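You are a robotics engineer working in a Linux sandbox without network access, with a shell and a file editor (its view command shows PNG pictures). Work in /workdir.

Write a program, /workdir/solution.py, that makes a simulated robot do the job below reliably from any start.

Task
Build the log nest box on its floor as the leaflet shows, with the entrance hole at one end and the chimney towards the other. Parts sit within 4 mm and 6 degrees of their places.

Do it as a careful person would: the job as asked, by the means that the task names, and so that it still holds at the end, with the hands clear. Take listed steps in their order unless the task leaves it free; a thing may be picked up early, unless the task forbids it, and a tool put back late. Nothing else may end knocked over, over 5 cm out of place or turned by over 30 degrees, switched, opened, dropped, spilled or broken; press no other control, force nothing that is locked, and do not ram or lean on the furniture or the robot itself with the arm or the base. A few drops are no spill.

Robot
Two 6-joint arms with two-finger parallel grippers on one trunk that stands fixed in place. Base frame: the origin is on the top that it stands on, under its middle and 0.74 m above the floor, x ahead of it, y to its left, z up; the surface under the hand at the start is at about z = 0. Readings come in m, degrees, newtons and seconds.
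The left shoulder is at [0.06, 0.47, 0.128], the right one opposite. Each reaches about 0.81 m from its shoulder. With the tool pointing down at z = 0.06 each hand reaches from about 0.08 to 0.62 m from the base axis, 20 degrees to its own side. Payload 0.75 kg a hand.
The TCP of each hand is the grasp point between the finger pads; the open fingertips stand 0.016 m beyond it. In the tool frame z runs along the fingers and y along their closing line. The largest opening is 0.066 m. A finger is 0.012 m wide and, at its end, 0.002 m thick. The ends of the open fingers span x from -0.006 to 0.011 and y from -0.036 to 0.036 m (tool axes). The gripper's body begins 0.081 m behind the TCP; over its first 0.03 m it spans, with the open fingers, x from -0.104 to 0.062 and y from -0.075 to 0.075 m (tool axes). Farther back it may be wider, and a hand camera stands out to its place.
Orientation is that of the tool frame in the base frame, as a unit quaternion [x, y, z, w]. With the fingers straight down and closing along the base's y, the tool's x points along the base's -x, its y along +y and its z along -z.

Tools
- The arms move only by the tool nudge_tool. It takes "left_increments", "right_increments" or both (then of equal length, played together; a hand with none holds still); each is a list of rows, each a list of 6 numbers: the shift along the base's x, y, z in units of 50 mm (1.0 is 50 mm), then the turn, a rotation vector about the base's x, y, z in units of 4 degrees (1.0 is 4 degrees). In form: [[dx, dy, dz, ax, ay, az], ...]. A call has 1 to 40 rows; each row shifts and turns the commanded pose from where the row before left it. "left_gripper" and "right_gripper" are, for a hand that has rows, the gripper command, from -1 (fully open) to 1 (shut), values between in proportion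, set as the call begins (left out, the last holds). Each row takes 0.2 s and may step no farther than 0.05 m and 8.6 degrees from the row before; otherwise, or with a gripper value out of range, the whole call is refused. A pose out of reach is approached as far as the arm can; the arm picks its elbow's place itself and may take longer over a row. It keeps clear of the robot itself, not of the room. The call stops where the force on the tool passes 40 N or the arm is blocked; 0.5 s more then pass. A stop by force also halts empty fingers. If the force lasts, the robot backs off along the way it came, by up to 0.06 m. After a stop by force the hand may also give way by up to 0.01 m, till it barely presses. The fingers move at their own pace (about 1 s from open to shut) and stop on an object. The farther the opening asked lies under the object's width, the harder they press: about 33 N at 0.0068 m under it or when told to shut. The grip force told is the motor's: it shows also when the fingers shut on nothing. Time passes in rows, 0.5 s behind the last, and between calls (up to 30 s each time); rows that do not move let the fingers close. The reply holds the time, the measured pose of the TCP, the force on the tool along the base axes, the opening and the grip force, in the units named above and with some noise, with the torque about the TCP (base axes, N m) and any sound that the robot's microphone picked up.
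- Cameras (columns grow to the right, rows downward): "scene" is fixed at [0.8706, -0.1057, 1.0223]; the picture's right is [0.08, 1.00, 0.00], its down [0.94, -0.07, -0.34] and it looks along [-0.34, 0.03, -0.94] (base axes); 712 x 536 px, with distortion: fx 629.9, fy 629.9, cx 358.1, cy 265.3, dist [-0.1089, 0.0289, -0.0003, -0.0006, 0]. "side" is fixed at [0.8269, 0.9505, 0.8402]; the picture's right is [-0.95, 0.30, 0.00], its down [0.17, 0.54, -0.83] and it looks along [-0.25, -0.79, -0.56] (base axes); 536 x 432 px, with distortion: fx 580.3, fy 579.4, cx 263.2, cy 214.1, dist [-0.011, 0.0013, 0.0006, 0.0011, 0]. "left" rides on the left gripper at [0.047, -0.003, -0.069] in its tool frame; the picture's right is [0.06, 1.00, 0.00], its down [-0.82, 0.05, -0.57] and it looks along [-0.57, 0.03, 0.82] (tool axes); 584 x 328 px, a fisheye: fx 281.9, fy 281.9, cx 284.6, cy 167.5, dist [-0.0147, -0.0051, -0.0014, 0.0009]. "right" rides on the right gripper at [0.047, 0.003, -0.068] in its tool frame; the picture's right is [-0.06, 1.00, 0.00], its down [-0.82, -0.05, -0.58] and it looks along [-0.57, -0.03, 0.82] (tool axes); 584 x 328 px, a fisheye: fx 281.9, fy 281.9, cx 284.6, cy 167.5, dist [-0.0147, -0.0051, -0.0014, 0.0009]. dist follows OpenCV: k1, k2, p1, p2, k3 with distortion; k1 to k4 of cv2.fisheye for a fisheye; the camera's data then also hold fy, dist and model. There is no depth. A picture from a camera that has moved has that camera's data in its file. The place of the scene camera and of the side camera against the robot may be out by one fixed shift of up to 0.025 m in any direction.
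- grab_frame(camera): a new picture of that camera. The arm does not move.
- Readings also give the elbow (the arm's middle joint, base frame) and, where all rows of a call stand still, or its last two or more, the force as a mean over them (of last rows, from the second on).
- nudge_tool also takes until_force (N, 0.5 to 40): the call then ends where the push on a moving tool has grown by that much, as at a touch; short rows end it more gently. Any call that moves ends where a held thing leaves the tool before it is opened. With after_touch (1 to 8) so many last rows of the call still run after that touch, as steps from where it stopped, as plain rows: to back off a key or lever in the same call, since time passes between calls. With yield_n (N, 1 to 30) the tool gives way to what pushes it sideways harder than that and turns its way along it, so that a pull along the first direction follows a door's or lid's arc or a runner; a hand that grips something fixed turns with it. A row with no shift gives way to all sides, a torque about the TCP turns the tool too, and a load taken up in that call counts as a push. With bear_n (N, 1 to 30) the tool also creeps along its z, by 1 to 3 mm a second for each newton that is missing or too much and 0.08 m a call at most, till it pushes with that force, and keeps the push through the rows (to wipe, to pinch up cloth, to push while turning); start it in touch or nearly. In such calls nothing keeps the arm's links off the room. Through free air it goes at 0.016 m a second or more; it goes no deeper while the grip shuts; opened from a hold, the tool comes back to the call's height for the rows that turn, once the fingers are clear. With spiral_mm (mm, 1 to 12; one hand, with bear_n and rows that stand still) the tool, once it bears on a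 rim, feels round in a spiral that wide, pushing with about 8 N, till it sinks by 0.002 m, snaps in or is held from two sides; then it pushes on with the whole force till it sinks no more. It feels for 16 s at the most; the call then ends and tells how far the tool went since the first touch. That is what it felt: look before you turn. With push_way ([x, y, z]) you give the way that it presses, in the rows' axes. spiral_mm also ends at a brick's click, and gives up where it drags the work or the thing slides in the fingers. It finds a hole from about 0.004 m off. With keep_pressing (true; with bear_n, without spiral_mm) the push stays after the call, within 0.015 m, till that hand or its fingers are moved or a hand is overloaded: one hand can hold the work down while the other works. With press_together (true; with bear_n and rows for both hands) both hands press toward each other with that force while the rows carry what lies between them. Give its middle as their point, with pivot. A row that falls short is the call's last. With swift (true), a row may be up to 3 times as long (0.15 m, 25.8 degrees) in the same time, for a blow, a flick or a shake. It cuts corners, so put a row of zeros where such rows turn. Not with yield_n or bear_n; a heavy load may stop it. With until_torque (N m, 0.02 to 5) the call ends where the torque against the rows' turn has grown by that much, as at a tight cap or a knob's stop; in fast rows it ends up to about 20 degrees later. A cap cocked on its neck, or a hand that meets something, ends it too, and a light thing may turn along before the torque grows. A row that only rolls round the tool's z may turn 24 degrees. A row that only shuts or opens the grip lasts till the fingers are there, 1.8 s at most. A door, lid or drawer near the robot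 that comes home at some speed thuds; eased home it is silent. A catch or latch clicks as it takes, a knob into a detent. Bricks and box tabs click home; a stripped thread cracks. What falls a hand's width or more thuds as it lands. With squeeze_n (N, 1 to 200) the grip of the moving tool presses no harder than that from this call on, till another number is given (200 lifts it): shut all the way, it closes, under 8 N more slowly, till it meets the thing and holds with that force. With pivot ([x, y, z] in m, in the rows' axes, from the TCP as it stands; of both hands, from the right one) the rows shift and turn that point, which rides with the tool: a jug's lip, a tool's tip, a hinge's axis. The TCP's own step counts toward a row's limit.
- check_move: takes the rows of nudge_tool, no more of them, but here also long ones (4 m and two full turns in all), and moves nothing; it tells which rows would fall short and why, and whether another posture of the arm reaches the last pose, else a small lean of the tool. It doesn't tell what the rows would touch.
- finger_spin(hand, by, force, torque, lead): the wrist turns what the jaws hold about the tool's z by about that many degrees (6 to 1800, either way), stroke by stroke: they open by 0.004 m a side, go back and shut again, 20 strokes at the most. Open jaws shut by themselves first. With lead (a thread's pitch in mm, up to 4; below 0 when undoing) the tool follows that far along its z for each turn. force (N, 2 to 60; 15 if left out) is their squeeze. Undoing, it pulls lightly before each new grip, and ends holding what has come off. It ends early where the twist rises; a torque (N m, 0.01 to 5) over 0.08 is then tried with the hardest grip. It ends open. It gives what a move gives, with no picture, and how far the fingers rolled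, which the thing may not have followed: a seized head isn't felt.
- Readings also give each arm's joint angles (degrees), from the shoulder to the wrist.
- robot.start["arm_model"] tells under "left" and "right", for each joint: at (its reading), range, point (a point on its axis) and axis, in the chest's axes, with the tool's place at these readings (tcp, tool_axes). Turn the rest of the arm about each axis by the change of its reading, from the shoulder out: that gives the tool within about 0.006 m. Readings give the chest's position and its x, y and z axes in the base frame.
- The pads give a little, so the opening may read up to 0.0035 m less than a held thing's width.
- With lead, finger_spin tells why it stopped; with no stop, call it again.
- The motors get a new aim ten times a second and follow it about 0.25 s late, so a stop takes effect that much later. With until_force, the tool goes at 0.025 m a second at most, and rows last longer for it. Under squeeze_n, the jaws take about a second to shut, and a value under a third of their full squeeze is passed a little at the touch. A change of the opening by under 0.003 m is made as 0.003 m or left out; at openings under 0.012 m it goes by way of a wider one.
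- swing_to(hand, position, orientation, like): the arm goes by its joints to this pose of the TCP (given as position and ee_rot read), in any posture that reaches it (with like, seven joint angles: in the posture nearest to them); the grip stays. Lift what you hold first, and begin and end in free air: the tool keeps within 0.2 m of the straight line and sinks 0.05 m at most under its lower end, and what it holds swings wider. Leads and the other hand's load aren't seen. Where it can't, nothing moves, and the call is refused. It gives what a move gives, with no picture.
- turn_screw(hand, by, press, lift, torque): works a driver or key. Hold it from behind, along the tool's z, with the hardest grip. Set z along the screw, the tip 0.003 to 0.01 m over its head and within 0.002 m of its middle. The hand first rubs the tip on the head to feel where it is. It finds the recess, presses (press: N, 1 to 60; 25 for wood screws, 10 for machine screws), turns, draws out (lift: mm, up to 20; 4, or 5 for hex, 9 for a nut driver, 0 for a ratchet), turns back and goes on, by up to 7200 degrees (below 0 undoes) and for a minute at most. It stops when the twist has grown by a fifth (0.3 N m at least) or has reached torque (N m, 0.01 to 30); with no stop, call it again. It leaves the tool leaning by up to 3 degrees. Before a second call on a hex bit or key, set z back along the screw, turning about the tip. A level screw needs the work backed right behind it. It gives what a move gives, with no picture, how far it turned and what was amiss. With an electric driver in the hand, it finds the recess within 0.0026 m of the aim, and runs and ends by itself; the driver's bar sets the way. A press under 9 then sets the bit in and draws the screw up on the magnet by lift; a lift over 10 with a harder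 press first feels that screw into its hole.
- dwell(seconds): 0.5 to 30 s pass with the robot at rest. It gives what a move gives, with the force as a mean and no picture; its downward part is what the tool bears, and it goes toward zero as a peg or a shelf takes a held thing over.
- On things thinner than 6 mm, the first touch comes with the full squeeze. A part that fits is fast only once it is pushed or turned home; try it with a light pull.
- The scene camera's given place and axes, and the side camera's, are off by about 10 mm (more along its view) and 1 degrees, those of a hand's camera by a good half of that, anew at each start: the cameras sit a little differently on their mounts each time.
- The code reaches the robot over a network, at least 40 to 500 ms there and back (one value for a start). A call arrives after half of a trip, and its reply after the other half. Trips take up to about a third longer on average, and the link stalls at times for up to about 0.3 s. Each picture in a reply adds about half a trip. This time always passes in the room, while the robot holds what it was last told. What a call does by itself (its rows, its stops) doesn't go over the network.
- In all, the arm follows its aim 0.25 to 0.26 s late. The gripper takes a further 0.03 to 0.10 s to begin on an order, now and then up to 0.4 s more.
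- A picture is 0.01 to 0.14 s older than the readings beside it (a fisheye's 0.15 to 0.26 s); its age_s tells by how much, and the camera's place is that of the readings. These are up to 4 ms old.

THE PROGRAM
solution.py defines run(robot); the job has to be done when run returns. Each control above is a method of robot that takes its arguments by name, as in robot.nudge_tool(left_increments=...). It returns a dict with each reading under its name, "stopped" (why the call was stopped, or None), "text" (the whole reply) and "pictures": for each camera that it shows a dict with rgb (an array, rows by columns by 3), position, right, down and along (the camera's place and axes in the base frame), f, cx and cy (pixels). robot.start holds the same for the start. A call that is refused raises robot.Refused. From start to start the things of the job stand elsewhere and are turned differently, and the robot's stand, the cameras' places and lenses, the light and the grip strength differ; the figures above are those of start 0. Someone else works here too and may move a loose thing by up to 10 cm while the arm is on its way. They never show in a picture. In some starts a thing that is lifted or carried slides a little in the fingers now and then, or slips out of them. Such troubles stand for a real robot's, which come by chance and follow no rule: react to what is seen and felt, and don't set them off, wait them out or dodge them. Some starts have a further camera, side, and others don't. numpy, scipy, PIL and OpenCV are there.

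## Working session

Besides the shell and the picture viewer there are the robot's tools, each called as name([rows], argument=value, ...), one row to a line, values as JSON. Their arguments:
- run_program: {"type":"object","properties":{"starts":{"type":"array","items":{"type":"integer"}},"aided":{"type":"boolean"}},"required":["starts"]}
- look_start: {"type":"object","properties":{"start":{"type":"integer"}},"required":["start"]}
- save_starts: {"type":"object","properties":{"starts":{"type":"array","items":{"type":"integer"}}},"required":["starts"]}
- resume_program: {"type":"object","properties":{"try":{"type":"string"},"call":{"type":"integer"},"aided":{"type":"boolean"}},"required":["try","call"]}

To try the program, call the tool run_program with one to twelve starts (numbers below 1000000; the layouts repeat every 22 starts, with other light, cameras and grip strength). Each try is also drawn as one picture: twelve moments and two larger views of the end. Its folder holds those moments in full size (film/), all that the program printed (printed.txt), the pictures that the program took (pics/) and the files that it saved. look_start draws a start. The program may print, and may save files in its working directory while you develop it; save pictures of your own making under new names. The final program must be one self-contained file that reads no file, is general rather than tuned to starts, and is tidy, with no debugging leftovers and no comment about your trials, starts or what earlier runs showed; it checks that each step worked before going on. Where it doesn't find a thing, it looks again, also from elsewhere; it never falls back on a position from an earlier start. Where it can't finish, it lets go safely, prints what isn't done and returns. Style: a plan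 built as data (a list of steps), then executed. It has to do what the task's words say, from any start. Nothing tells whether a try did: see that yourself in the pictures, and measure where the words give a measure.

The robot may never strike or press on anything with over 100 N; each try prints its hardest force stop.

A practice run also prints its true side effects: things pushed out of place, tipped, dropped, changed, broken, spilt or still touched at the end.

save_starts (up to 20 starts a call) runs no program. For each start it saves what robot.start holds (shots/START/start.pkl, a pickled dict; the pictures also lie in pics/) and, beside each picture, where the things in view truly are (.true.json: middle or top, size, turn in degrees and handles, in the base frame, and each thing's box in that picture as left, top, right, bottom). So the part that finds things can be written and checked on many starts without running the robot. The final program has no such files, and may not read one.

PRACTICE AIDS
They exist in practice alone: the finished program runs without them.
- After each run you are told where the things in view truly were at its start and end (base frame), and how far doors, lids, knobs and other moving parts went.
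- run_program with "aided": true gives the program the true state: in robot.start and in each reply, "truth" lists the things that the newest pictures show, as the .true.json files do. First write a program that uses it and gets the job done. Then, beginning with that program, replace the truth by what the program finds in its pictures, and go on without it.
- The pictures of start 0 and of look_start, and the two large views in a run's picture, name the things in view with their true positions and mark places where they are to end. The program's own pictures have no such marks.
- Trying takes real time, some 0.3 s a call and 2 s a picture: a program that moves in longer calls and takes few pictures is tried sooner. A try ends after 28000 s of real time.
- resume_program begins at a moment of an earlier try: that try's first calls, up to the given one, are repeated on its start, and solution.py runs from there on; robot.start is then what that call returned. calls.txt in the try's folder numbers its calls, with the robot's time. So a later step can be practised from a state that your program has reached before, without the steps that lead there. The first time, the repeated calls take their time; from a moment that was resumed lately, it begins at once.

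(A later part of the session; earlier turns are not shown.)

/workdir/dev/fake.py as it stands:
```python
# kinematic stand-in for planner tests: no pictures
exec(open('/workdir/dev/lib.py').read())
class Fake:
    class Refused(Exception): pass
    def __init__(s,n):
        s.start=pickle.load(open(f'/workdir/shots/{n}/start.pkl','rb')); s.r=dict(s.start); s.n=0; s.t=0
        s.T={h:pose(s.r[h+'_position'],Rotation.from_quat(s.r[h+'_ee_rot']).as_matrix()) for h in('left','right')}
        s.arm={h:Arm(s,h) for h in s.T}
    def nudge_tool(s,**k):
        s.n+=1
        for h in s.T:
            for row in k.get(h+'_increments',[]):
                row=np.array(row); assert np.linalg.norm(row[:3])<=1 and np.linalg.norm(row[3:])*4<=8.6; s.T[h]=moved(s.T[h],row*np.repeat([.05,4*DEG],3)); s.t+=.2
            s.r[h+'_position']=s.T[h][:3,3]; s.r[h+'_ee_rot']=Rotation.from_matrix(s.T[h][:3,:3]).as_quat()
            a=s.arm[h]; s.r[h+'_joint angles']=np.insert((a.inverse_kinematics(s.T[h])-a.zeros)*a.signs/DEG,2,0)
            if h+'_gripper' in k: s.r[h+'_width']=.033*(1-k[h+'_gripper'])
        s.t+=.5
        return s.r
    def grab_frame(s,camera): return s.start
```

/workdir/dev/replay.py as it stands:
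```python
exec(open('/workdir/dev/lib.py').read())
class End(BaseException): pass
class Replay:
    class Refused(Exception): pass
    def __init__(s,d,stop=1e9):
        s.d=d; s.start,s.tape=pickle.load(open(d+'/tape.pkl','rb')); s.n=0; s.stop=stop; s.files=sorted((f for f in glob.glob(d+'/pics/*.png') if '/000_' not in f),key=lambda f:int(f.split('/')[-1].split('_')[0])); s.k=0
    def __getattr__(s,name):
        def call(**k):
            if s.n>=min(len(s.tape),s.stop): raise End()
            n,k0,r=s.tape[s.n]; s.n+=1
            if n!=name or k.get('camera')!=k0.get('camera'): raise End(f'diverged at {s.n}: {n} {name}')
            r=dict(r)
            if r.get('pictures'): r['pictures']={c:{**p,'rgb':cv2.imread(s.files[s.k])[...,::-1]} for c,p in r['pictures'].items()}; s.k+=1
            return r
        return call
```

```bash
cd /workdir && cat src/h_job.py
```

```text
# ---------------------------------------------------------------- the plan, as the leaflet shows it

@dataclass(eq=False)
class Step:
    """One part, its pose on the floor (x along the sills, towards the chimney) and the stage that it rests on."""
    stage: int
    kind: str
    place: np.ndarray
    on: int


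SILL, COURSE, WALL = 18 * MM, 12 * MM, 56 * MM
EAVES = SILL + 6 * COURSE
ACROSS = turn("z", 90)

FOUNDATION = Step(1, "floor", np.eye(4), 0)
PLAN = [Step(1 + course, "log", shift(z=SILL + course * COURSE) @ turn("z", 90 * (course % 2)) @ shift(y=side * WALL), course)
        for course in range(1, 7) for side in (1, -1)] + [
    Step(8, "entrance gable", shift(-WALL, 0, EAVES) @ ACROSS, 7),
    Step(8, "plain gable", shift(WALL, 0, EAVES) @ ACROSS, 7),
    Step(9, "ridge pole", shift(z=EAVES + 67.5 * MM), 8),
    Step(10, "roof", shift(z=EAVES + 16 * MM), 8),
    Step(11, "chimney", shift(40.2 * MM, 0, EAVES + 127.6 * MM), 10),
]

# The turns that leave a part looking the same, and where it meets the parts below.
HALF_TURNS = [np.eye(4), turn("z", 180)]
TWINS = {"roof": [np.eye(4)], "chimney": [turn("z", 90 * k) @ turn("x", flip) for k in range(4) for flip in (0, 180)]}
JOINTS = np.array([(-WALL, 0, 0), (WALL, 0, 0)])

# How high over its seat a part waits, and the heights by which it goes down (mm). Where it lands on a rim it is rubbed round.
DESCENTS = {"log": (13, 0), "plain gable": (14, 0), "entrance gable": (14, 0),
            "ridge pole": (22, 9, 0), "roof": (22, 0), "chimney": (24, 11, 0)}
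RUB = [shift()] + [shift(*turn("z", degrees)[:2, 0] * radius * MM) for radius, step in ((1.7, 60), (3.1, 36)) for degrees in range(0, 360, step)]

TAKING = np.repeat([1.0 * MM, 1.2 * DEG], 3)
SEATING = np.array([0.5 * MM, 0.5 * MM, 0.5 * MM, 1.0 * DEG, 1.0 * DEG, 0.4 * DEG])
RUBBING = SEATING * (1, 1, 1, 3, 3, 1)
MOST_SETBACKS = 12


def twins(kind, T):
    return [T @ twin for twin in TWINS.get(kind, HALF_TURNS)]


def nearest_twin(thing, T):
    """Of the poses in which a thing looks the same as it does now, the one nearest to T."""
    return min(twins(thing.kind, thing.T), key=lambda twin: distance(twin, T)[1])


def misfit(thing, seat):
    """How far a part is off its seat at its joints: along, across and upwards."""
    joints = JOINTS * (0.2 if thing.kind == "chimney" else 1)
    return np.abs(apply(inverse(seat) @ nearest_twin(thing, seat), joints) - joints).max(0)


def squared(grip, grasp):
    """A thing's pose in the tool's frame once the pads have turned it parallel to themselves and centred it."""
    spot, normal = apply(grip @ grasp.squared, PINCH), (grip @ grasp.squared)[:3, 1]
    turned = moved(pose(spot), [0, 0, 0, *np.cross(normal, (0, 1, 0))]) @ pose(-spot) @ grip
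    return shift(y=-spot[1]) @ turned


# ---------------------------------------------------------------- carrying it out

class Builder:
    def __init__(self, robot):
        self.bench = Bench(robot)
        self.done = {}

    def prepare(self):
        """Finds everything, tells the gables and the roof's ends apart, and settles which way round the box is built."""
        bench = self.bench
        bench.survey()
        floor = bench.the("floor")
        gables = [thing for thing in bench.things if thing.kind == "plain gable"]
        max(gables, key=lambda gable: bench.shows(bench.album, gable, WHITE, kind="entrance gable")).kind = "entrance gable"
        bench.turn_roof(bench.album)
        shoulder = bench.nearest_first(bench.the("chimney").middle)[0].shoulder
        floor.T = max(twins("floor", floor.T), key=lambda T: T[:3, 0] @ (shoulder - floor.middle))
        bench.built.append(floor)
        self.done[FOUNDATION] = floor

    def seat(self, step):
        """Where the part belongs on the parts below it as they truly lie, drawn a little towards its place on the floor."""
        floor, pull = self.bench.the("floor"), (4 if step.kind == "roof" else 0.4) * MM
        joints = []
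        for joint in apply(step.place, JOINTS):
            below = min((old for old in self.done if old.stage == step.on), key=lambda old: np.linalg.norm(old.place[:3, 3] - joint))
            actual = apply(nearest_twin(self.done[below], floor.T @ below.place) @ inverse(below.place), joint)
            joints.append(actual + np.clip(apply(floor.T, joint) - actual, -pull, pull))
        T = floor.T @ step.place
        return moved(pose(np.mean(joints, axis=0), T[:3, :3]), [0, 0, 0, *np.cross(T[:3, 0], unit(joints[1] - joints[0]))])

    def places(self, step):
        return twins(step.kind, self.seat(step))

    def sits(self, step, thing):
        """Whether a part is in its seat. The gables' slopes centre the roof."""
        return thing in self.bench.built and (misfit(thing, self.seat(step)) < np.array([3, 6 if step.kind == "roof" else 3.5, 3.5]) * MM).all()

    def level(self, step, thing):
        """Takes a seated part to lie level at the height of its place."""
        floor = self.bench.the("floor")
        on_floor = levelled(inverse(floor.T) @ nearest_twin(thing, floor.T @ step.place))
        thing.T = floor.T @ shift(z=step.place[2, 3] - on_floor[2, 3]) @ on_floor

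    # -- handling one part

    def watch(self, arm, q, subjects):
        """Sends the other hand to where its camera best shows how the load of the arm in that posture meets the subjects."""
        bench, watcher = self.bench, self.bench.other(arm)
        load = Thing(arm.load.kind, arm.tool(q) @ arm.grip)
        things = bench.lying() + [load]
        working = [part for height in (0, 70 * MM) for part in arm.body(arm.raised(q, height))] + [load]
        view = copy.copy(bench.album[-1])
        view.riding, view.screens = gripper(inverse(watcher.mount), FULL_WIDTH)[:2], arm.body(q)
        prior = np.linalg.inv(spread(3, 2))

        def blur(posture):
            if clearance(watcher.body(posture, FULL_WIDTH), working, 50 * MM) < 49 * MM:
                return np.inf
            view.T = watcher.tool(posture) @ watcher.mount
            line = view.outline(things, 8, subjects + [load])
            J = np.hstack([line.pull, np.cross(line.point - load.T[:3, 3], line.pull)])
            own = line.owner == len(things) - 1
            doubt = sum(np.linalg.inv(J[part].T @ J[part] + prior) for part in (own, ~own))
            return np.sqrt(np.diag(doubt) @ SEATING ** -2) + 0.1 * watcher.strain(posture)

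        options = list(bench.viewpoints(watcher, load.middle, (0.17, 0.23, 0.3, 0.38), (15, 30, 45), 30 * MM))
        best = min(options, key=blur, default=None)
        if best is None or blur(best) == np.inf:
            bench.park(watcher)
            return []
        if blur(watcher.q) > 1.15 * blur(best):
            if bench.apart(watcher, best) < 35 * MM:
                bench.travel(arm, arm.raised(q, 60 * MM))
            bench.travel(watcher, best, FULL_WIDTH)
        return [watcher]

    def take(self, arm, thing, grasp, opening):
        """Grips a thing, be it lying or held by the other hand."""
        bench, giver = self.bench, self.bench.holder(thing)
        eyes = [arm] + [giver] * bool(giver)
        bench.travel(arm, arm.raised(arm.joints_for(thing.T @ grasp.T), 55 * MM), opening)
        if abs(arm.width - opening) > 4 * MM:
            arm.set_opening(opening)
        start = thing.T
        for _ in range(5):
            poor = bench.look(*eyes)[thing].poor
            if poor and thing.T is start and thing in bench.loose():
                bench.lose(thing)
            if poor or distance(thing.T, start)[0] > 15 * MM:
                raise Trouble(f"the {thing.kind} is not where it was")
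            T = thing.T @ grasp.T
            if not giver and Router(bench, thing).squeeze(arm, thing.T, grasp.T, opening) == np.inf:
                raise Trouble(f"the way to the {thing.kind} is no longer free")
            if arm.poise(T, apply(T, PINCH), TAKING, 26 * MM) < 5 * MM:
                break
        for _ in range(2):
            if abs(arm.tool()[2, 3] - T[2, 3]) > 1.5 * MM:
                arm.descend(T, apply(T, PINCH), TAKING, 0.3)
        if arm.tool()[2, 3] - T[2, 3] > 4 * MM:
            raise Trouble(f"the fingers met something on their way to the {thing.kind}")
        arm.set_opening(0)
        if not -5 * MM < arm.width - grasp.thickness < 7 * MM:
            arm.set_opening(opening)
            raise Trouble(f"the fingers missed the {thing.kind}")
        if giver:
            giver.set_opening(min(giver.thickness + 20 * MM, FULL_WIDTH))
            giver.load = None
        arm.load, arm.grip, arm.thickness = thing, inverse(arm.tool()) @ thing.T, grasp.thickness
        if arm.width < grasp.thickness:
            arm.grip = squared(arm.grip, grasp)
        if thing in bench.built:
            bench.built.remove(thing)
        if giver:
            giver.move(giver.withdrawn(55 * MM), pace=0.5)
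            bench.park(giver, False)
        else:
            arm.move(arm.raised(arm.q, 50 * MM), pace=0.5)
        self.check_load(arm)

    def check_load(self, arm, *watchers):
        if arm.has_lost_load() or self.bench.look(arm, *watchers)[arm.load].poor:
            raise Trouble(f"the {arm.load.kind} is no longer held as it was")

    def let_go(self, arm):
        """Opens the hand and lifts it clear."""
        arm.set_opening(min(arm.thickness + 10 * MM, FULL_WIDTH))
        arm.load.doubt = JUST_LET_GO
        arm.load = None
        arm.move(arm.withdrawn(55 * MM), pace=0.5)

    def lower(self, arm, T):
        """Lowers the load by the shoulder until it bears lightly at that pose."""
        arm.descend(shift(z=-1.5 * MM) @ T @ inverse(arm.grip), T[:3, 3], SEATING, 0.15)

    def rub(self, arm, T):
        """Rubs the load round on a rim until it sinks towards that pose. Tells how far aside it did, or None."""
        rim = arm.load.T[2, 3]
        for aside in RUB:
            arm.descend(shift(z=-1.5 * MM) @ aside @ T @ inverse(arm.grip), T[:3, 3], RUBBING, 0.15, True)
            if arm.load.T[2, 3] < rim - 2.7 * MM or arm.has_lost_load():
                return aside
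        return None

    def bring_down(self, arm, place, heights, watchers):
        """Lowers the load from height to height. Tells whether it is seen to be down."""
        def is_down(T):
            self.check_load(arm, *watchers)
            return misfit(arm.load, T)[2] < 3.5 * MM

        for height in heights:
            goal = shift(z=height * MM) @ place
            self.lower(arm, goal)
            if not is_down(goal):
                aside = self.rub(arm, goal)
                if aside is None or not is_down(goal):
                    return False
                place = aside @ place
        return True

    def set_in(self, arm, step, place):
        """Sets the arm's load in its seat, and lets go once it is seen to be down."""
        bench, thing = self.bench, arm.load
        hover, heights = DESCENTS[thing.kind][0] * MM, DESCENTS[thing.kind][1:]
        q = arm.joints_for(place @ inverse(arm.grip))
        below = [part for old, part in self.done.items() if old.stage >= step.on - 1 or step.kind == "roof"]
        watchers = self.watch(arm, arm.raised(q, hover), below)
        bench.travel(arm, arm.raised(q, hover + 25 * MM), make_room=not watchers)
        for _ in range(4):
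            for _ in range(5):
                self.check_load(arm, *watchers)
                place = min(self.places(step), key=lambda T: distance(T, thing.T)[1])
                if arm.poise(place @ inverse(arm.grip), place[:3, 3], SEATING, hover) < 3 * MM:
                    break
            if self.bring_down(arm, place, heights, watchers):
                bench.built.append(thing)
                self.let_go(arm)
                bench.look(arm, *watchers)
                return
            arm.move(arm.raised(arm.q, hover), pace=0.3)
        raise Trouble(f"the {thing.kind} does not go down into its place")

    def put_down(self, arm, away_from=None):
        """Lays the arm's load on a free spot of the board."""
        bench = self.bench
        at = Router(bench, arm.load).spot(arm, away_from)
        if at is None:
            raise Trouble(f"there is no room to put the {arm.load.kind} down")
        bench.travel(arm, arm.raised(arm.joints_for(at @ inverse(arm.grip)), 35 * MM))
        bench.look(arm)
        arm.poise(at @ inverse(arm.grip), at[:3, 3], TAKING, 12 * MM)
        self.lower(arm, at)
        self.let_go(arm)
        bench.look(arm)

    def pick(self, router, choice):
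        (arm, grasp), thing = choice, router.thing
        self.bench.failures.append((thing, arm, thing.T @ grasp.T))
        self.take(arm, thing, grasp, router.opening(arm, grasp)[1])
        self.bench.failures.pop()
        return arm

    def clear_away(self, thing):
        router = Router(self.bench, thing)
        choice = router.any_grasp()
        if choice is None:
            raise Trouble(f"the {thing.kind} is in the way and cannot be taken")
        origin = thing.middle
        self.put_down(self.pick(router, choice), origin)

    # -- one step of the plan

    def fetch(self, step, parts):
        """Takes up one of the parts, or else clears away a thing that hinders. Tells which arm holds the part."""
        bench, places = self.bench, self.places(step)
        routers = [Router(bench, thing, places) for thing in parts]
        if routers[0].place_is_open():
            for routes in (Router.direct, Router.relay), (Router.any_grasp,):
                for router, route in itertools.product(routers, routes):
                    choice = route(router)
                    if choice:
                        return self.pick(router, choice)
        for thing in parts:
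            near = sorted(bench.loose(), key=lambda other: min(clearance([other], [Thing(thing.kind, T)], 0.2) for T in (thing.T, places[0])))
            for other in near[:6]:
                router = Router(bench, thing, places, other)
                if other is not thing and router.place_is_open() and router.any_grasp() and Router(bench, other).any_grasp():
                    return self.clear_away(other)
        raise Trouble(f"no {step.kind} can be brought to its place")

    def deliver(self, step, arm):
        """Gets a held part into its seat: at once, by way of the other hand, or else puts it down to take it anew."""
        bench = self.bench
        for _ in range(3):
            router, taker = Router(bench, arm.load, self.places(step)), bench.other(arm)
            cost, place = router.ends(arm, inverse(arm.grip), arm.thickness)
            grasp = None if cost < 6 else router.taker(arm, inverse(arm.grip), arm.thickness, min(cost, 12))[1]
            at = grasp and router.meeting(arm, grasp)
            if at is None:
                break
            bench.travel(arm, arm.joints_for(at @ inverse(arm.grip)))
            self.check_load(arm)
            self.take(taker, arm.load, grasp, grasp.thickness + 24 * MM)
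            arm = taker
        if cost < 12:
            self.set_in(arm, step, place)
        else:
            self.put_down(arm)

    def carry_out(self, step):
        """Makes one move towards the step. Parts nearest to the box go first, while its walls are low."""
        bench = self.bench
        arm = next((arm for arm in bench.arms if arm.load), None)
        strays = sorted((thing for thing in bench.built if thing not in self.done.values()), key=lambda thing: -thing.T[2, 3])
        if arm and (strays or arm.load.kind != step.kind):
            return self.put_down(arm)
        if len(strays) > 1 or strays and strays[0].kind != step.kind:
            return self.clear_away(strays[0])
        if not arm:
            parts = strays or [thing for thing in bench.loose() if thing.kind == step.kind]
            if not parts:
                return bench.hunt(step.kind)
            arm = self.fetch(step, sorted(parts, key=lambda thing: np.linalg.norm(thing.middle - bench.the("floor").middle)))
        if arm:
            thing = arm.load
            self.deliver(step, arm)
            if self.sits(step, thing):
                self.done[step] = thing

    # -- the whole job

    def review(self):
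        """Looks over the bench, and strikes off each top part that is not in its seat. Tells which steps are left."""
        bench, top = self.bench, max(step.stage for step in self.done)
        bench.covered = {thing for step, thing in self.done.items() if FOUNDATION.stage < step.stage < top}
        bench.glance()
        bench.inspect()
        for step in [step for step in PLAN if step in self.done and step.stage == top]:
            if self.sits(step, self.done[step]):
                self.level(step, self.done[step])
            else:
                del self.done[step]
        return [step for step in PLAN if step not in self.done]

    def recover(self):
        """After a mishap: notes what was dropped, and gets the hands clear of the work."""
        bench = self.bench
        for arm in sorted(bench.arms, key=lambda arm: arm.load is not None):
            if arm.has_lost_load():
                bench.lose(arm.load)
                arm.load = None
            if not arm.load and arm.width < 10 * MM:
                arm.set_opening(25 * MM)
            if bench.room(arm, arm.q) < 20 * MM:
                arm.move(arm.raised(arm.q, 50 * MM) if arm.load else arm.withdrawn(55 * MM), pace=0.4)
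        for arm in bench.arms:
            if not arm.load:
                bench.park(arm, False)

    def build(self):
        """Works through the plan until it is done or one step has failed too often. Tells which steps are left."""
        tries, troubled = collections.Counter(), False
        left = list(PLAN)
        while left and tries[left[0]] < MOST_SETBACKS:
            try:
                if troubled:
                    self.recover()
                troubled = False
                left = self.review()
                if left:
                    tries[left[0]] += 1
                    self.carry_out(left[0])
            except Trouble as trouble:
                print(f"Stage {left[0].stage}: {trouble}.")
                tries[left[0]] += troubled
                troubled = True
        return left


def run(robot):
    builder = Builder(robot)
    builder.prepare()
    left = builder.build()
    for arm in builder.bench.arms:
        builder.bench.park(arm)
    print("left", len(left))
```

```bash
cd /workdir && cat dev/debug.py dev/mk.sh dev/tr.sh
```

```text
# ================================================================ development only
import pickle, time, traceback, os
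np.set_printoptions(linewidth=220, suppress=True, precision=1)
TRUTH = {}
class Spy:
    def __init__(s, robot):
        s.robot, s.start, s.Refused, s.n, s.tape, s.t = robot, robot.start, robot.Refused, 0, [], 0
        s.truth = robot.start.get('truth')
    def __getattr__(s, name):
        def call(**k):
            r = getattr(s.robot, name)(**k); s.n += 1; s.t = r.get('time', s.t)
            if r.get('truth'): s.truth = r['truth']
            q = {a: b for a, b in r.items() if a != 'text'}
            if q.get('pictures'): q['pictures'] = {c: {**p, 'rgb': None} for c, p in q['pictures'].items()}
            s.tape.append((name, k, q))
            if r.get('stopped'): log('STOPPED', r['stopped'], r['text'][:300])
            return r
        return call
SPY = None
def log(*a):
    with open('log.txt', 'a') as f: print('[%d %.0fs]' % (SPY.n, SPY.t), *a, file=f)
_adjust = Bench.adjust
def adjust(self, views):
    pred = {a: v.T for a, v in views.items()}; grips = {a: a.grip for a in views if a.load}; old = {t: t.T for t in self.things}
    t = time.process_time(); sup = _adjust(self, views)
    s = ''
    for a, v in views.items():
        s += ' %s %d/%d d%s' % (a.side[0], sup[v].found, sup[v].expected, six(gap(v.T @ inverse(a.mount), pred[a] @ inverse(a.mount))))
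        if a in grips: s += ' load %d/%d g%s' % (sup[a.load].found, sup[a.load].expected, six(gap(a.grip, grips[a])))
    for th in self.things:
        if sup[th].poor: s += ' POOR %s %d/%d w%.2f' % (th.kind, sup[th].found, sup[th].expected, sup[th].weakest)
        elif not self.holder(th) and distance(th.T, old[th])[0] > .003: s += ' MOVED %s %s' % (th.kind, six(gap(th.T, old[th])))
    log('look', s, '%.1fs' % (time.process_time() - t))
    os.makedirs('ov', exist_ok=True); k = len(os.listdir('ov'))
    cv2.imwrite('ov/%04d_%02d.jpg' % (SPY.n, k % 100), np.hstack([overlay(v, self.things, 1.)[::-1, ::-1] for v in views.values()]))
    return sup
Bench.adjust = adjust
_move = Arm.move
def move(self, *goals, **k):
    q0 = self.q; _move(self, *goals, **k)
    log('  move', self.side[0], len(goals), np.array2string((goals[-1] - q0) / DEG, precision=1), 'err', np.array2string((self.q - goals[-1]) / DEG, precision=2))
Arm.move = move
def traced(cls, name):
    f = getattr(cls, name, None)
    if f is None: return
    def g(self, *a, **k):
        log('>', name, *[getattr(x, 'side', None) or getattr(x, 'kind', None) or (x if isinstance(x, str) else '') for x in a]); return f(self, *a, **k)
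    setattr(cls, name, g)
for n in 'lose calibrate park peer hunt follow_box'.split(): traced(Bench, n)
_glance = Bench.glance
def glance(self, camera='scene'):
    old = {t: t.T for t in self.things}; _glance(self, camera)
    log('glance', camera, *['%s %s %s' % ('NEW' if t not in old else 'RELOCATED', t.kind, t.T[:3, 3] * 1e3) for t in self.things if t not in old or t.T is not old[t]], *['MISSING %s' % k for k in self.missing if self.missing[k]])
Bench.glance = glance
def report(bench, only=None):
    if not SPY.truth: return
    tr = truth_things(SPY.truth); f = bench.the('floor'); tf = [t for t in tr if t.kind == 'floor']
    if not tf: return
    F = min((tf[0].T, tf[0].T @ turn('z', 180)), key=lambda T: distance(T, f.T)[1])
    for t in tr:
        c = [x for x in bench.things if x.kind[-3:] == t.kind[-3:]]
        if not c: continue
        rel = inverse(F) @ t.T
        if np.abs(rel[:2, 3]).max() > .075: continue
        x = min(c, key=lambda x: np.linalg.norm((inverse(f.T) @ x.T - rel)[:3, 3])); e = inverse(f.T) @ x.T
        if only in (None, x): log('   truth', t.kind, rel[:3, 3] * 1e3, t.raw['tilt'], 'est err', six(min((gap(e @ turn('z', a), rel) for a in (0, 180)), key=lambda g: abs(g[5]))))
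for n in 'take set_in put_down let_go watch clear_away recover'.split(): traced(Builder, n)
_misfit = misfit
def misfit(thing, seat):
    m = _misfit(thing, seat)
    if thing not in BUILDER.done.values() or m.max() > .002: log('misfit', thing.kind, np.array(m) * 1e3)
    return m
_init = Builder.__init__
def init(self, robot):
    global BUILDER
    BUILDER = self; _init(self, robot)
Builder.__init__ = init
_open = Arm.set_opening
def set_opening(self, opening, **k):
    _open(self, opening, **k); log('  opening', self.side[0], '%.1f -> %.1f' % (opening * 1e3, self.width * 1e3))
Arm.set_opening = set_opening
_lower = Builder.lower
def lower(self, arm, T):
    offs = lambda: np.array2string(((apply(arm.load.T, JOINTS) - apply(T, JOINTS)) @ T[:3, :3] * 1e3).ravel(), precision=1)
    a = offs(); _lower(self, arm, T); log('LOWER', arm.load.kind, a, '->', offs())
Builder.lower = lower
_rub = Builder.rub
def rub(self, arm, T):
    n = SPY.n; z = arm.load.T[2, 3]; r = _rub(self, arm, T); log('RUB', arm.load.kind, SPY.n - n, None if r is None else r[:2, 3] * 1e3, 'sank %.1f' % ((z - arm.load.T[2, 3]) * 1e3)); return r
Builder.rub = rub
_carry = Builder.carry_out
def carry_out(self, step):
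    log('=== STEP', step.stage, step.kind, step.place[:3, 3] * 1e3); t = time.process_time()
    try: _carry(self, step)
    except Trouble as e: log('TROUBLE', e); raise
    log('=== END', step in self.done, 'cpu %.0f' % (time.process_time() - t))
    if SPY.truth and step in self.done:
        SPY.grab_frame(camera='scene'); report(self.bench, self.done[step])
    pickle.dump((SPY.start, SPY.tape), open('tape.pkl', 'wb'))
Builder.carry_out = carry_out
_run = run
def run(robot):
    global SPY
    SPY = Spy(robot)
    try: _run(SPY); SPY.grab_frame(camera='scene'); report(BUILDER.bench)
    except Exception: print(traceback.format_exc()[-900:]); log(traceback.format_exc())
    pickle.dump((robot.start, SPY.tape), open('tape.pkl', 'wb'))
#!/bin/bash
# mk.sh [final | extra.py]
cd /workdir
if [ "$1" = final ]; then cat src/*.py > solution.py; else cat src/*.py > solution.py; echo >> solution.py; cat dev/tools.py $1 dev/debug.py >> solution.py; fi
python3 -m py_compile solution.py && wc -l solution.py
#!/bin/bash
# one-line digests of runs
for d in "$@"; do echo "== $d  steps $(grep -c '=== STEP' $d/log.txt) lowers $(grep -c LOWER $d/log.txt) rubs $(grep -c RUB $d/log.txt) failedrubs $(grep RUB $d/log.txt | grep -c None) takes $(grep -c '> take' $d/log.txt)"
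grep -E "TROUBLE|glance .+ .+|> (lose|hunt|follow|clear|put_down)|END False|Error" $d/log.txt | cut -c1-130; done
```

View /workdir/v/a.png

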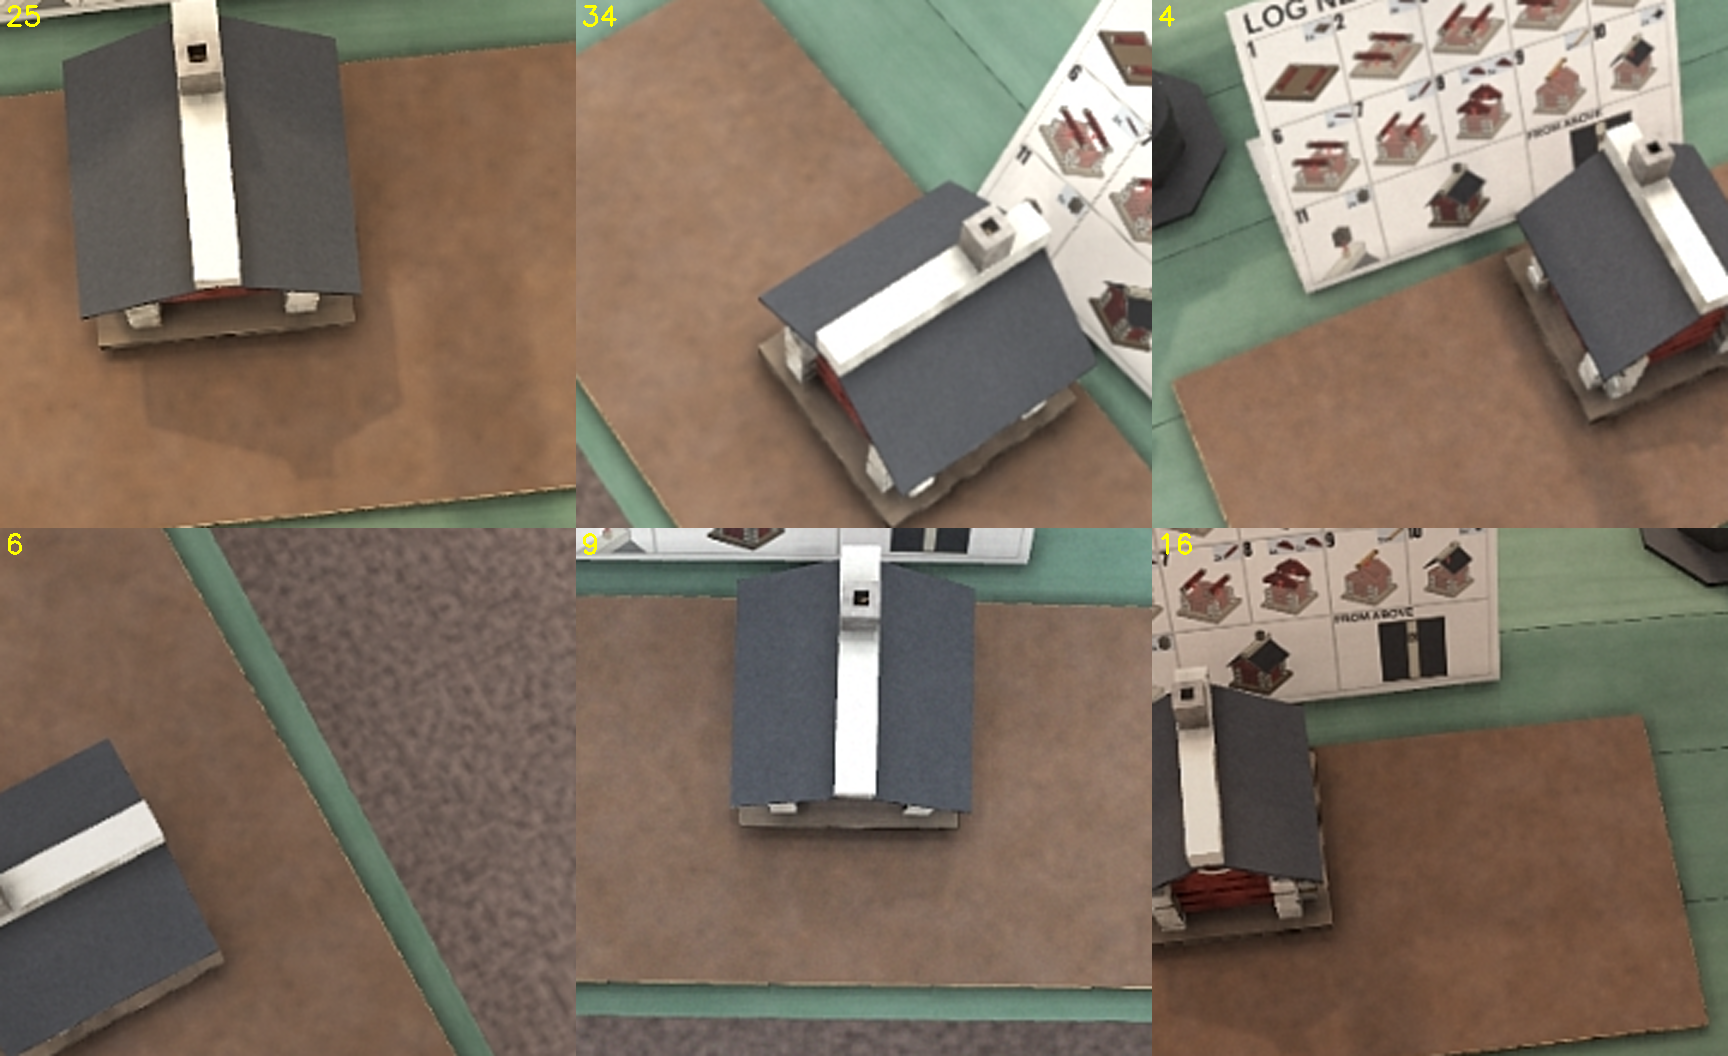

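```bash
cd /workdir && cat dev/w4.py dev/snap.py dev/tools.py dev/u8.py; ls dev; ls runs | tail -20; cat runs/013_start25/printed.txt; ls runs/013_start25 runs/013_start25/film
```

```text
# drift of each part from its place (true, and estimated) when placed and at the end
import sys,re,numpy as np
np.set_printoptions(linewidth=200,suppress=True,precision=1)
def dev(kind,p):
    if kind=='ridge pole': return p[:2]
    return np.array([v-56*np.sign(v)*(abs(v)>30) for v in p[:2]])
for d in sys.argv[1:]:
    rows=[]
    for l in open(d+'/log.txt'):
        m=re.match(r'\[(\d+) .*truth ([a-z ]+) \[(.*?)\] (\S+) est err \[(.*?)\]',l)
        if m and m[2]!='floor': rows.append((int(m[1]),m[2],np.array(m[3].split(),float),np.array(m[5].split(),float)))
    last=rows[-1][0]
    end=sorted([r for r in rows if r[0]==last],key=lambda r:r[2][2]); mid=[r for r in rows if r[0]!=last]
    f=lambda v:'%+.0f%+.0f'%tuple(v+0.001)
    print(d[-8:],'placed',' '.join(f(dev(r[1],r[2])) for r in mid))
    print(d[-8:],'esterr',' '.join(f(r[3][:2]) for r in mid))
    print(d[-8:],'end   ',' '.join(f(dev(r[1],r[2])) for r in end))
    print(d[-8:],'enderr',' '.join(f(r[3][:2]) for r in end)); print()
# replay a run and dump the state before/after each look: snap.py RUNDIR
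exec(open('/workdir/dev/replay.py').read())
d=sys.argv[1]; r=Replay(d); out=[]
_adjust=Bench.adjust
def adjust(self,views):
    pre=[(t.kind,t.T,t.doubt,t in self.built,getattr(self.holder(t),'side',None)) for t in self.things]
    arms={a.side:dict(q=a.q,error=a.error.copy(),doubt=a.doubt.copy(),mount=a.mount,grip=a.grip,width=a.width,T=v.T,cd=a.camera_doubt(),screens=v.screens,riding=v.riding,balance=self.balance[a.side]) for a,v in views.items()}
    sup=_adjust(self,views)
    tr=[]
    for k in range(len(views)): tr+=r.tape[r.n-1-k][2].get('truth') or []
    for k,(a,v) in enumerate(views.items()):
        arms[a.side].update(post=v.T,file=r.files[r.k-len(views)+k],pic={x:y for x,y in r.tape[r.n-len(views)+k][2]['pictures'].get(a.side,{}).items()})
        arms[a.side]['screens']=[(t.kind,t.T) for t in v.screens]; arms[a.side]['riding']=[(t.kind,t.T) for t in v.riding]
    out.append(dict(n=r.n,pre=pre,post=[t.T for t in self.things],arms=arms,truth=tr))
    return sup
Bench.adjust=adjust
_carry=Builder.carry_out
def carry(self,step):
    _carry(self,step)
    if step in self.done and r.start.get('truth'): r.grab_frame(camera='scene')
Builder.carry_out=carry
try: run(r)
except End as e: print('end',e)
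print(d,r.n,len(r.tape),len(out)); pickle.dump(out,open(d+'/snap.pkl','wb'))
KIND={'nest box floor':'floor','notched log':'log'}
def truth_things(lst):
    out=[]
    for t in lst:
        k=KIND.get(t['name'],t['name'])
        if k not in SHAPES: continue
        T=pose(t['centre'])@turn('z',t['yaw']+(90 if k in('floor','ridge pole') else 0))
        if k=='floor': T=T@shift(z=-.015)
        if 'gable' in k: T[2,3]=t['foot_top_z'][0]
        out.append(Thing(k,T)); out[-1].raw=t
    return out
def overlay(view,things,scale=1.5,reach=2,gamma=.7,blind=None):
    im=(255*np.clip(view.image[...,::-1]/255,0,1)**gamma).astype(np.uint8); im=cv2.resize(im,None,fx=scale,fy=scale,interpolation=cv2.INTER_CUBIC)
    if things:
        L=view.outline(things,3,None,*([blind] if blind else [])); o,t=view.measure(L,reach)
        for p,a,b in zip(L.pixel,o,t): cv2.circle(im,tuple(np.round(((p+.5)*scale-.5)*16).astype(int)),10,(0,255,0) if b>0 and abs(a)<1.2 else (255,255,0) if b>0 else (255,0,255),-1,cv2.LINE_AA,4)
    return im
def tile(ims,nc,path='/workdir/v/a.png'):
    h=max(i.shape[0] for i in ims); w=max(i.shape[1] for i in ims); ims=[np.pad(i,((0,h-i.shape[0]),(0,w-i.shape[1]),(0,0))) for i in ims]
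    while len(ims)%nc: ims.append(ims[0]*0)
    cv2.imwrite(path,np.vstack([np.hstack(ims[i:i+nc]) for i in range(0,len(ims),nc)]))
def six(g): return g*([1e3]*3+[1/DEG]*3)
# dry run of the planner with perfect perception
exec(open('/workdir/dev/fake.py').read())
import traceback
class Good: poor=False; good=True; expected=100
def dry(n,verbose):
    r=Fake(n); B=Builder(r); b=B.bench
    for a in b.arms: a.sag_and_play=lambda q:(0,0); a.aim=a.inverse_kinematics(r.T[a.side]); a.learn_drag=lambda *k:None
    def survey():
        b.first_sight()
        raw=json.load(open(f'shots/{n}/pics/000_scene.true.json'))['things']
        tr=truth_things(raw); f=[t for t in tr if t.kind=='floor'][0]; d=f.T[:3,3]-b.the('floor').T[:3,3]
        keep=[t for t in b.things if t.kind in('board','leaflet','roof','chimney') or n==20 and 'gable' in t.kind]
        if n==20: tr=[t for t in tr if 'gable' not in t.kind]
        for t in keep: t.T=shift(d[0],d[1])@t.T
        for t in tr:
            if 'gable' in t.kind: t.kind='plain gable'
        b.things=keep+tr; b.album=[View(r.start['pictures']['scene'],b.balance['scene']),View(r.start['pictures']['left'])]; b.album[0].T=shift(d[0],d[1])@b.fixed['scene']
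        for k in b.missing: b.missing[k]=0
        for arm in b.arms: arm.move(arm.raised(arm.q, 80 * MM), b.parked(arm), opening=FULL_WIDTH)
    b.survey=survey; b.glance=lambda:None; b.inspect=lambda:None
    class S(dict):
        def __missing__(s,k): return Good
    b.look=lambda *a:S()
    so=Arm.set_opening
    tk=B.take; out=[]; cnt=collections.Counter()
    def take(arm,thing,g,op):
        arm.set_opening=lambda w,**k:so(arm,w or g.thickness-.002); p=apply(g.T,PINCH); z=g.T[:3,2]; cnt['hand' if b.holder(thing) else 'pick']+=1
        out.append('%s%s%s(%d,%d) o%d l%d c%d w%d'%('>' if b.holder(thing) else '',arm.side[0].upper(),thing.kind[:3],*thing.T[:2,3]*1e3,p[0]*1e3,round(np.arctan2(z[0],-z[2])/DEG),round(np.arcsin(z[1])/DEG),op*1e3)); tk(arm,thing,g,op)
    B.take=take
    B.lower=lambda arm,T:arm.move(arm.joints_for(T@inverse(arm.grip)))
    co=B.carry_out
    def carry(st):
        t1=time.time()
        try: co(st)
        except Trouble as e:
            cnt['trouble']+=1
            print(n,'TROUBLE',st.stage,e,out[-2:],[f.name for f in traceback.extract_tb(e.__traceback__)][1:])
            if cnt['trouble']>1: raise KeyboardInterrupt
            raise
        if verbose: print(st.stage,st in B.done,out,'%.1fs'%(time.time()-t1),r.n,int(r.t)); out.clear()
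    B.carry_out=carry
    t=time.time(); left='?'
    B.prepare()
    try: left=len(B.build())
    except KeyboardInterrupt: pass
    print(n,'left',left,dict(cnt),'cpu %.0f'%(time.time()-t),'sim',int(r.t),flush=True); return B
for n in sys.argv[1:]: B=dry(int(n),len(sys.argv)==2)
ba.py
base0.py
base1.py
cams0.pkl
cams5.pkl
debug.py
dims.py
fake.py
fing.pkl
fing2.pkl
kin0.py
lib.py
links.py
mk.sh
mont.py
ov.py
replay.py
sh2.py
shape.pkl
show.py
snap.py
startcams.pkl
t1.py
t10.py
t11.py
t12.py
t13.py
t14.py
t2.py
t3.py
t4.py
t5.py
t6.py
t7.py
t8.py
t9.py
tools.py
tr.sh
u1.py
u2.py
u3.py
u4.py
u5.py
u6.py
u7.py
u8.py
u9.py
up.py
v1.py
v2.py
v3.py
v4.py
v5.py
v6.py
v7.py
v8.py
v9.py
vis0.py
w1.py
w2.py
w3.py
w4.py
x1.py
x2.py
x3.py
x4.py
008_start0
008_start20
008_start8
009_start0
009_start1
010_start0
011_start0
011_start5
012_start0
012_start12
012_start20
012_start3
013_start11
013_start16
013_start25
013_start34
013_start4
013_start42
013_start6
013_start9
Stage 5: the log is not where it was.
left 0
runs/013_start25:
calls.txt
film
film.png
log.txt
ov
pics
printed.txt
snap.pkl
solution.py
tape.pkl

runs/013_start25/film:
00_0s.png
01_88s.png
02_177s.png
03_286s.png
04_399s.png
05_483s.png
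06_559s.png
07_633s.png
08_747s.png
09_792s.png
10_854s.png
11_866s.png
```

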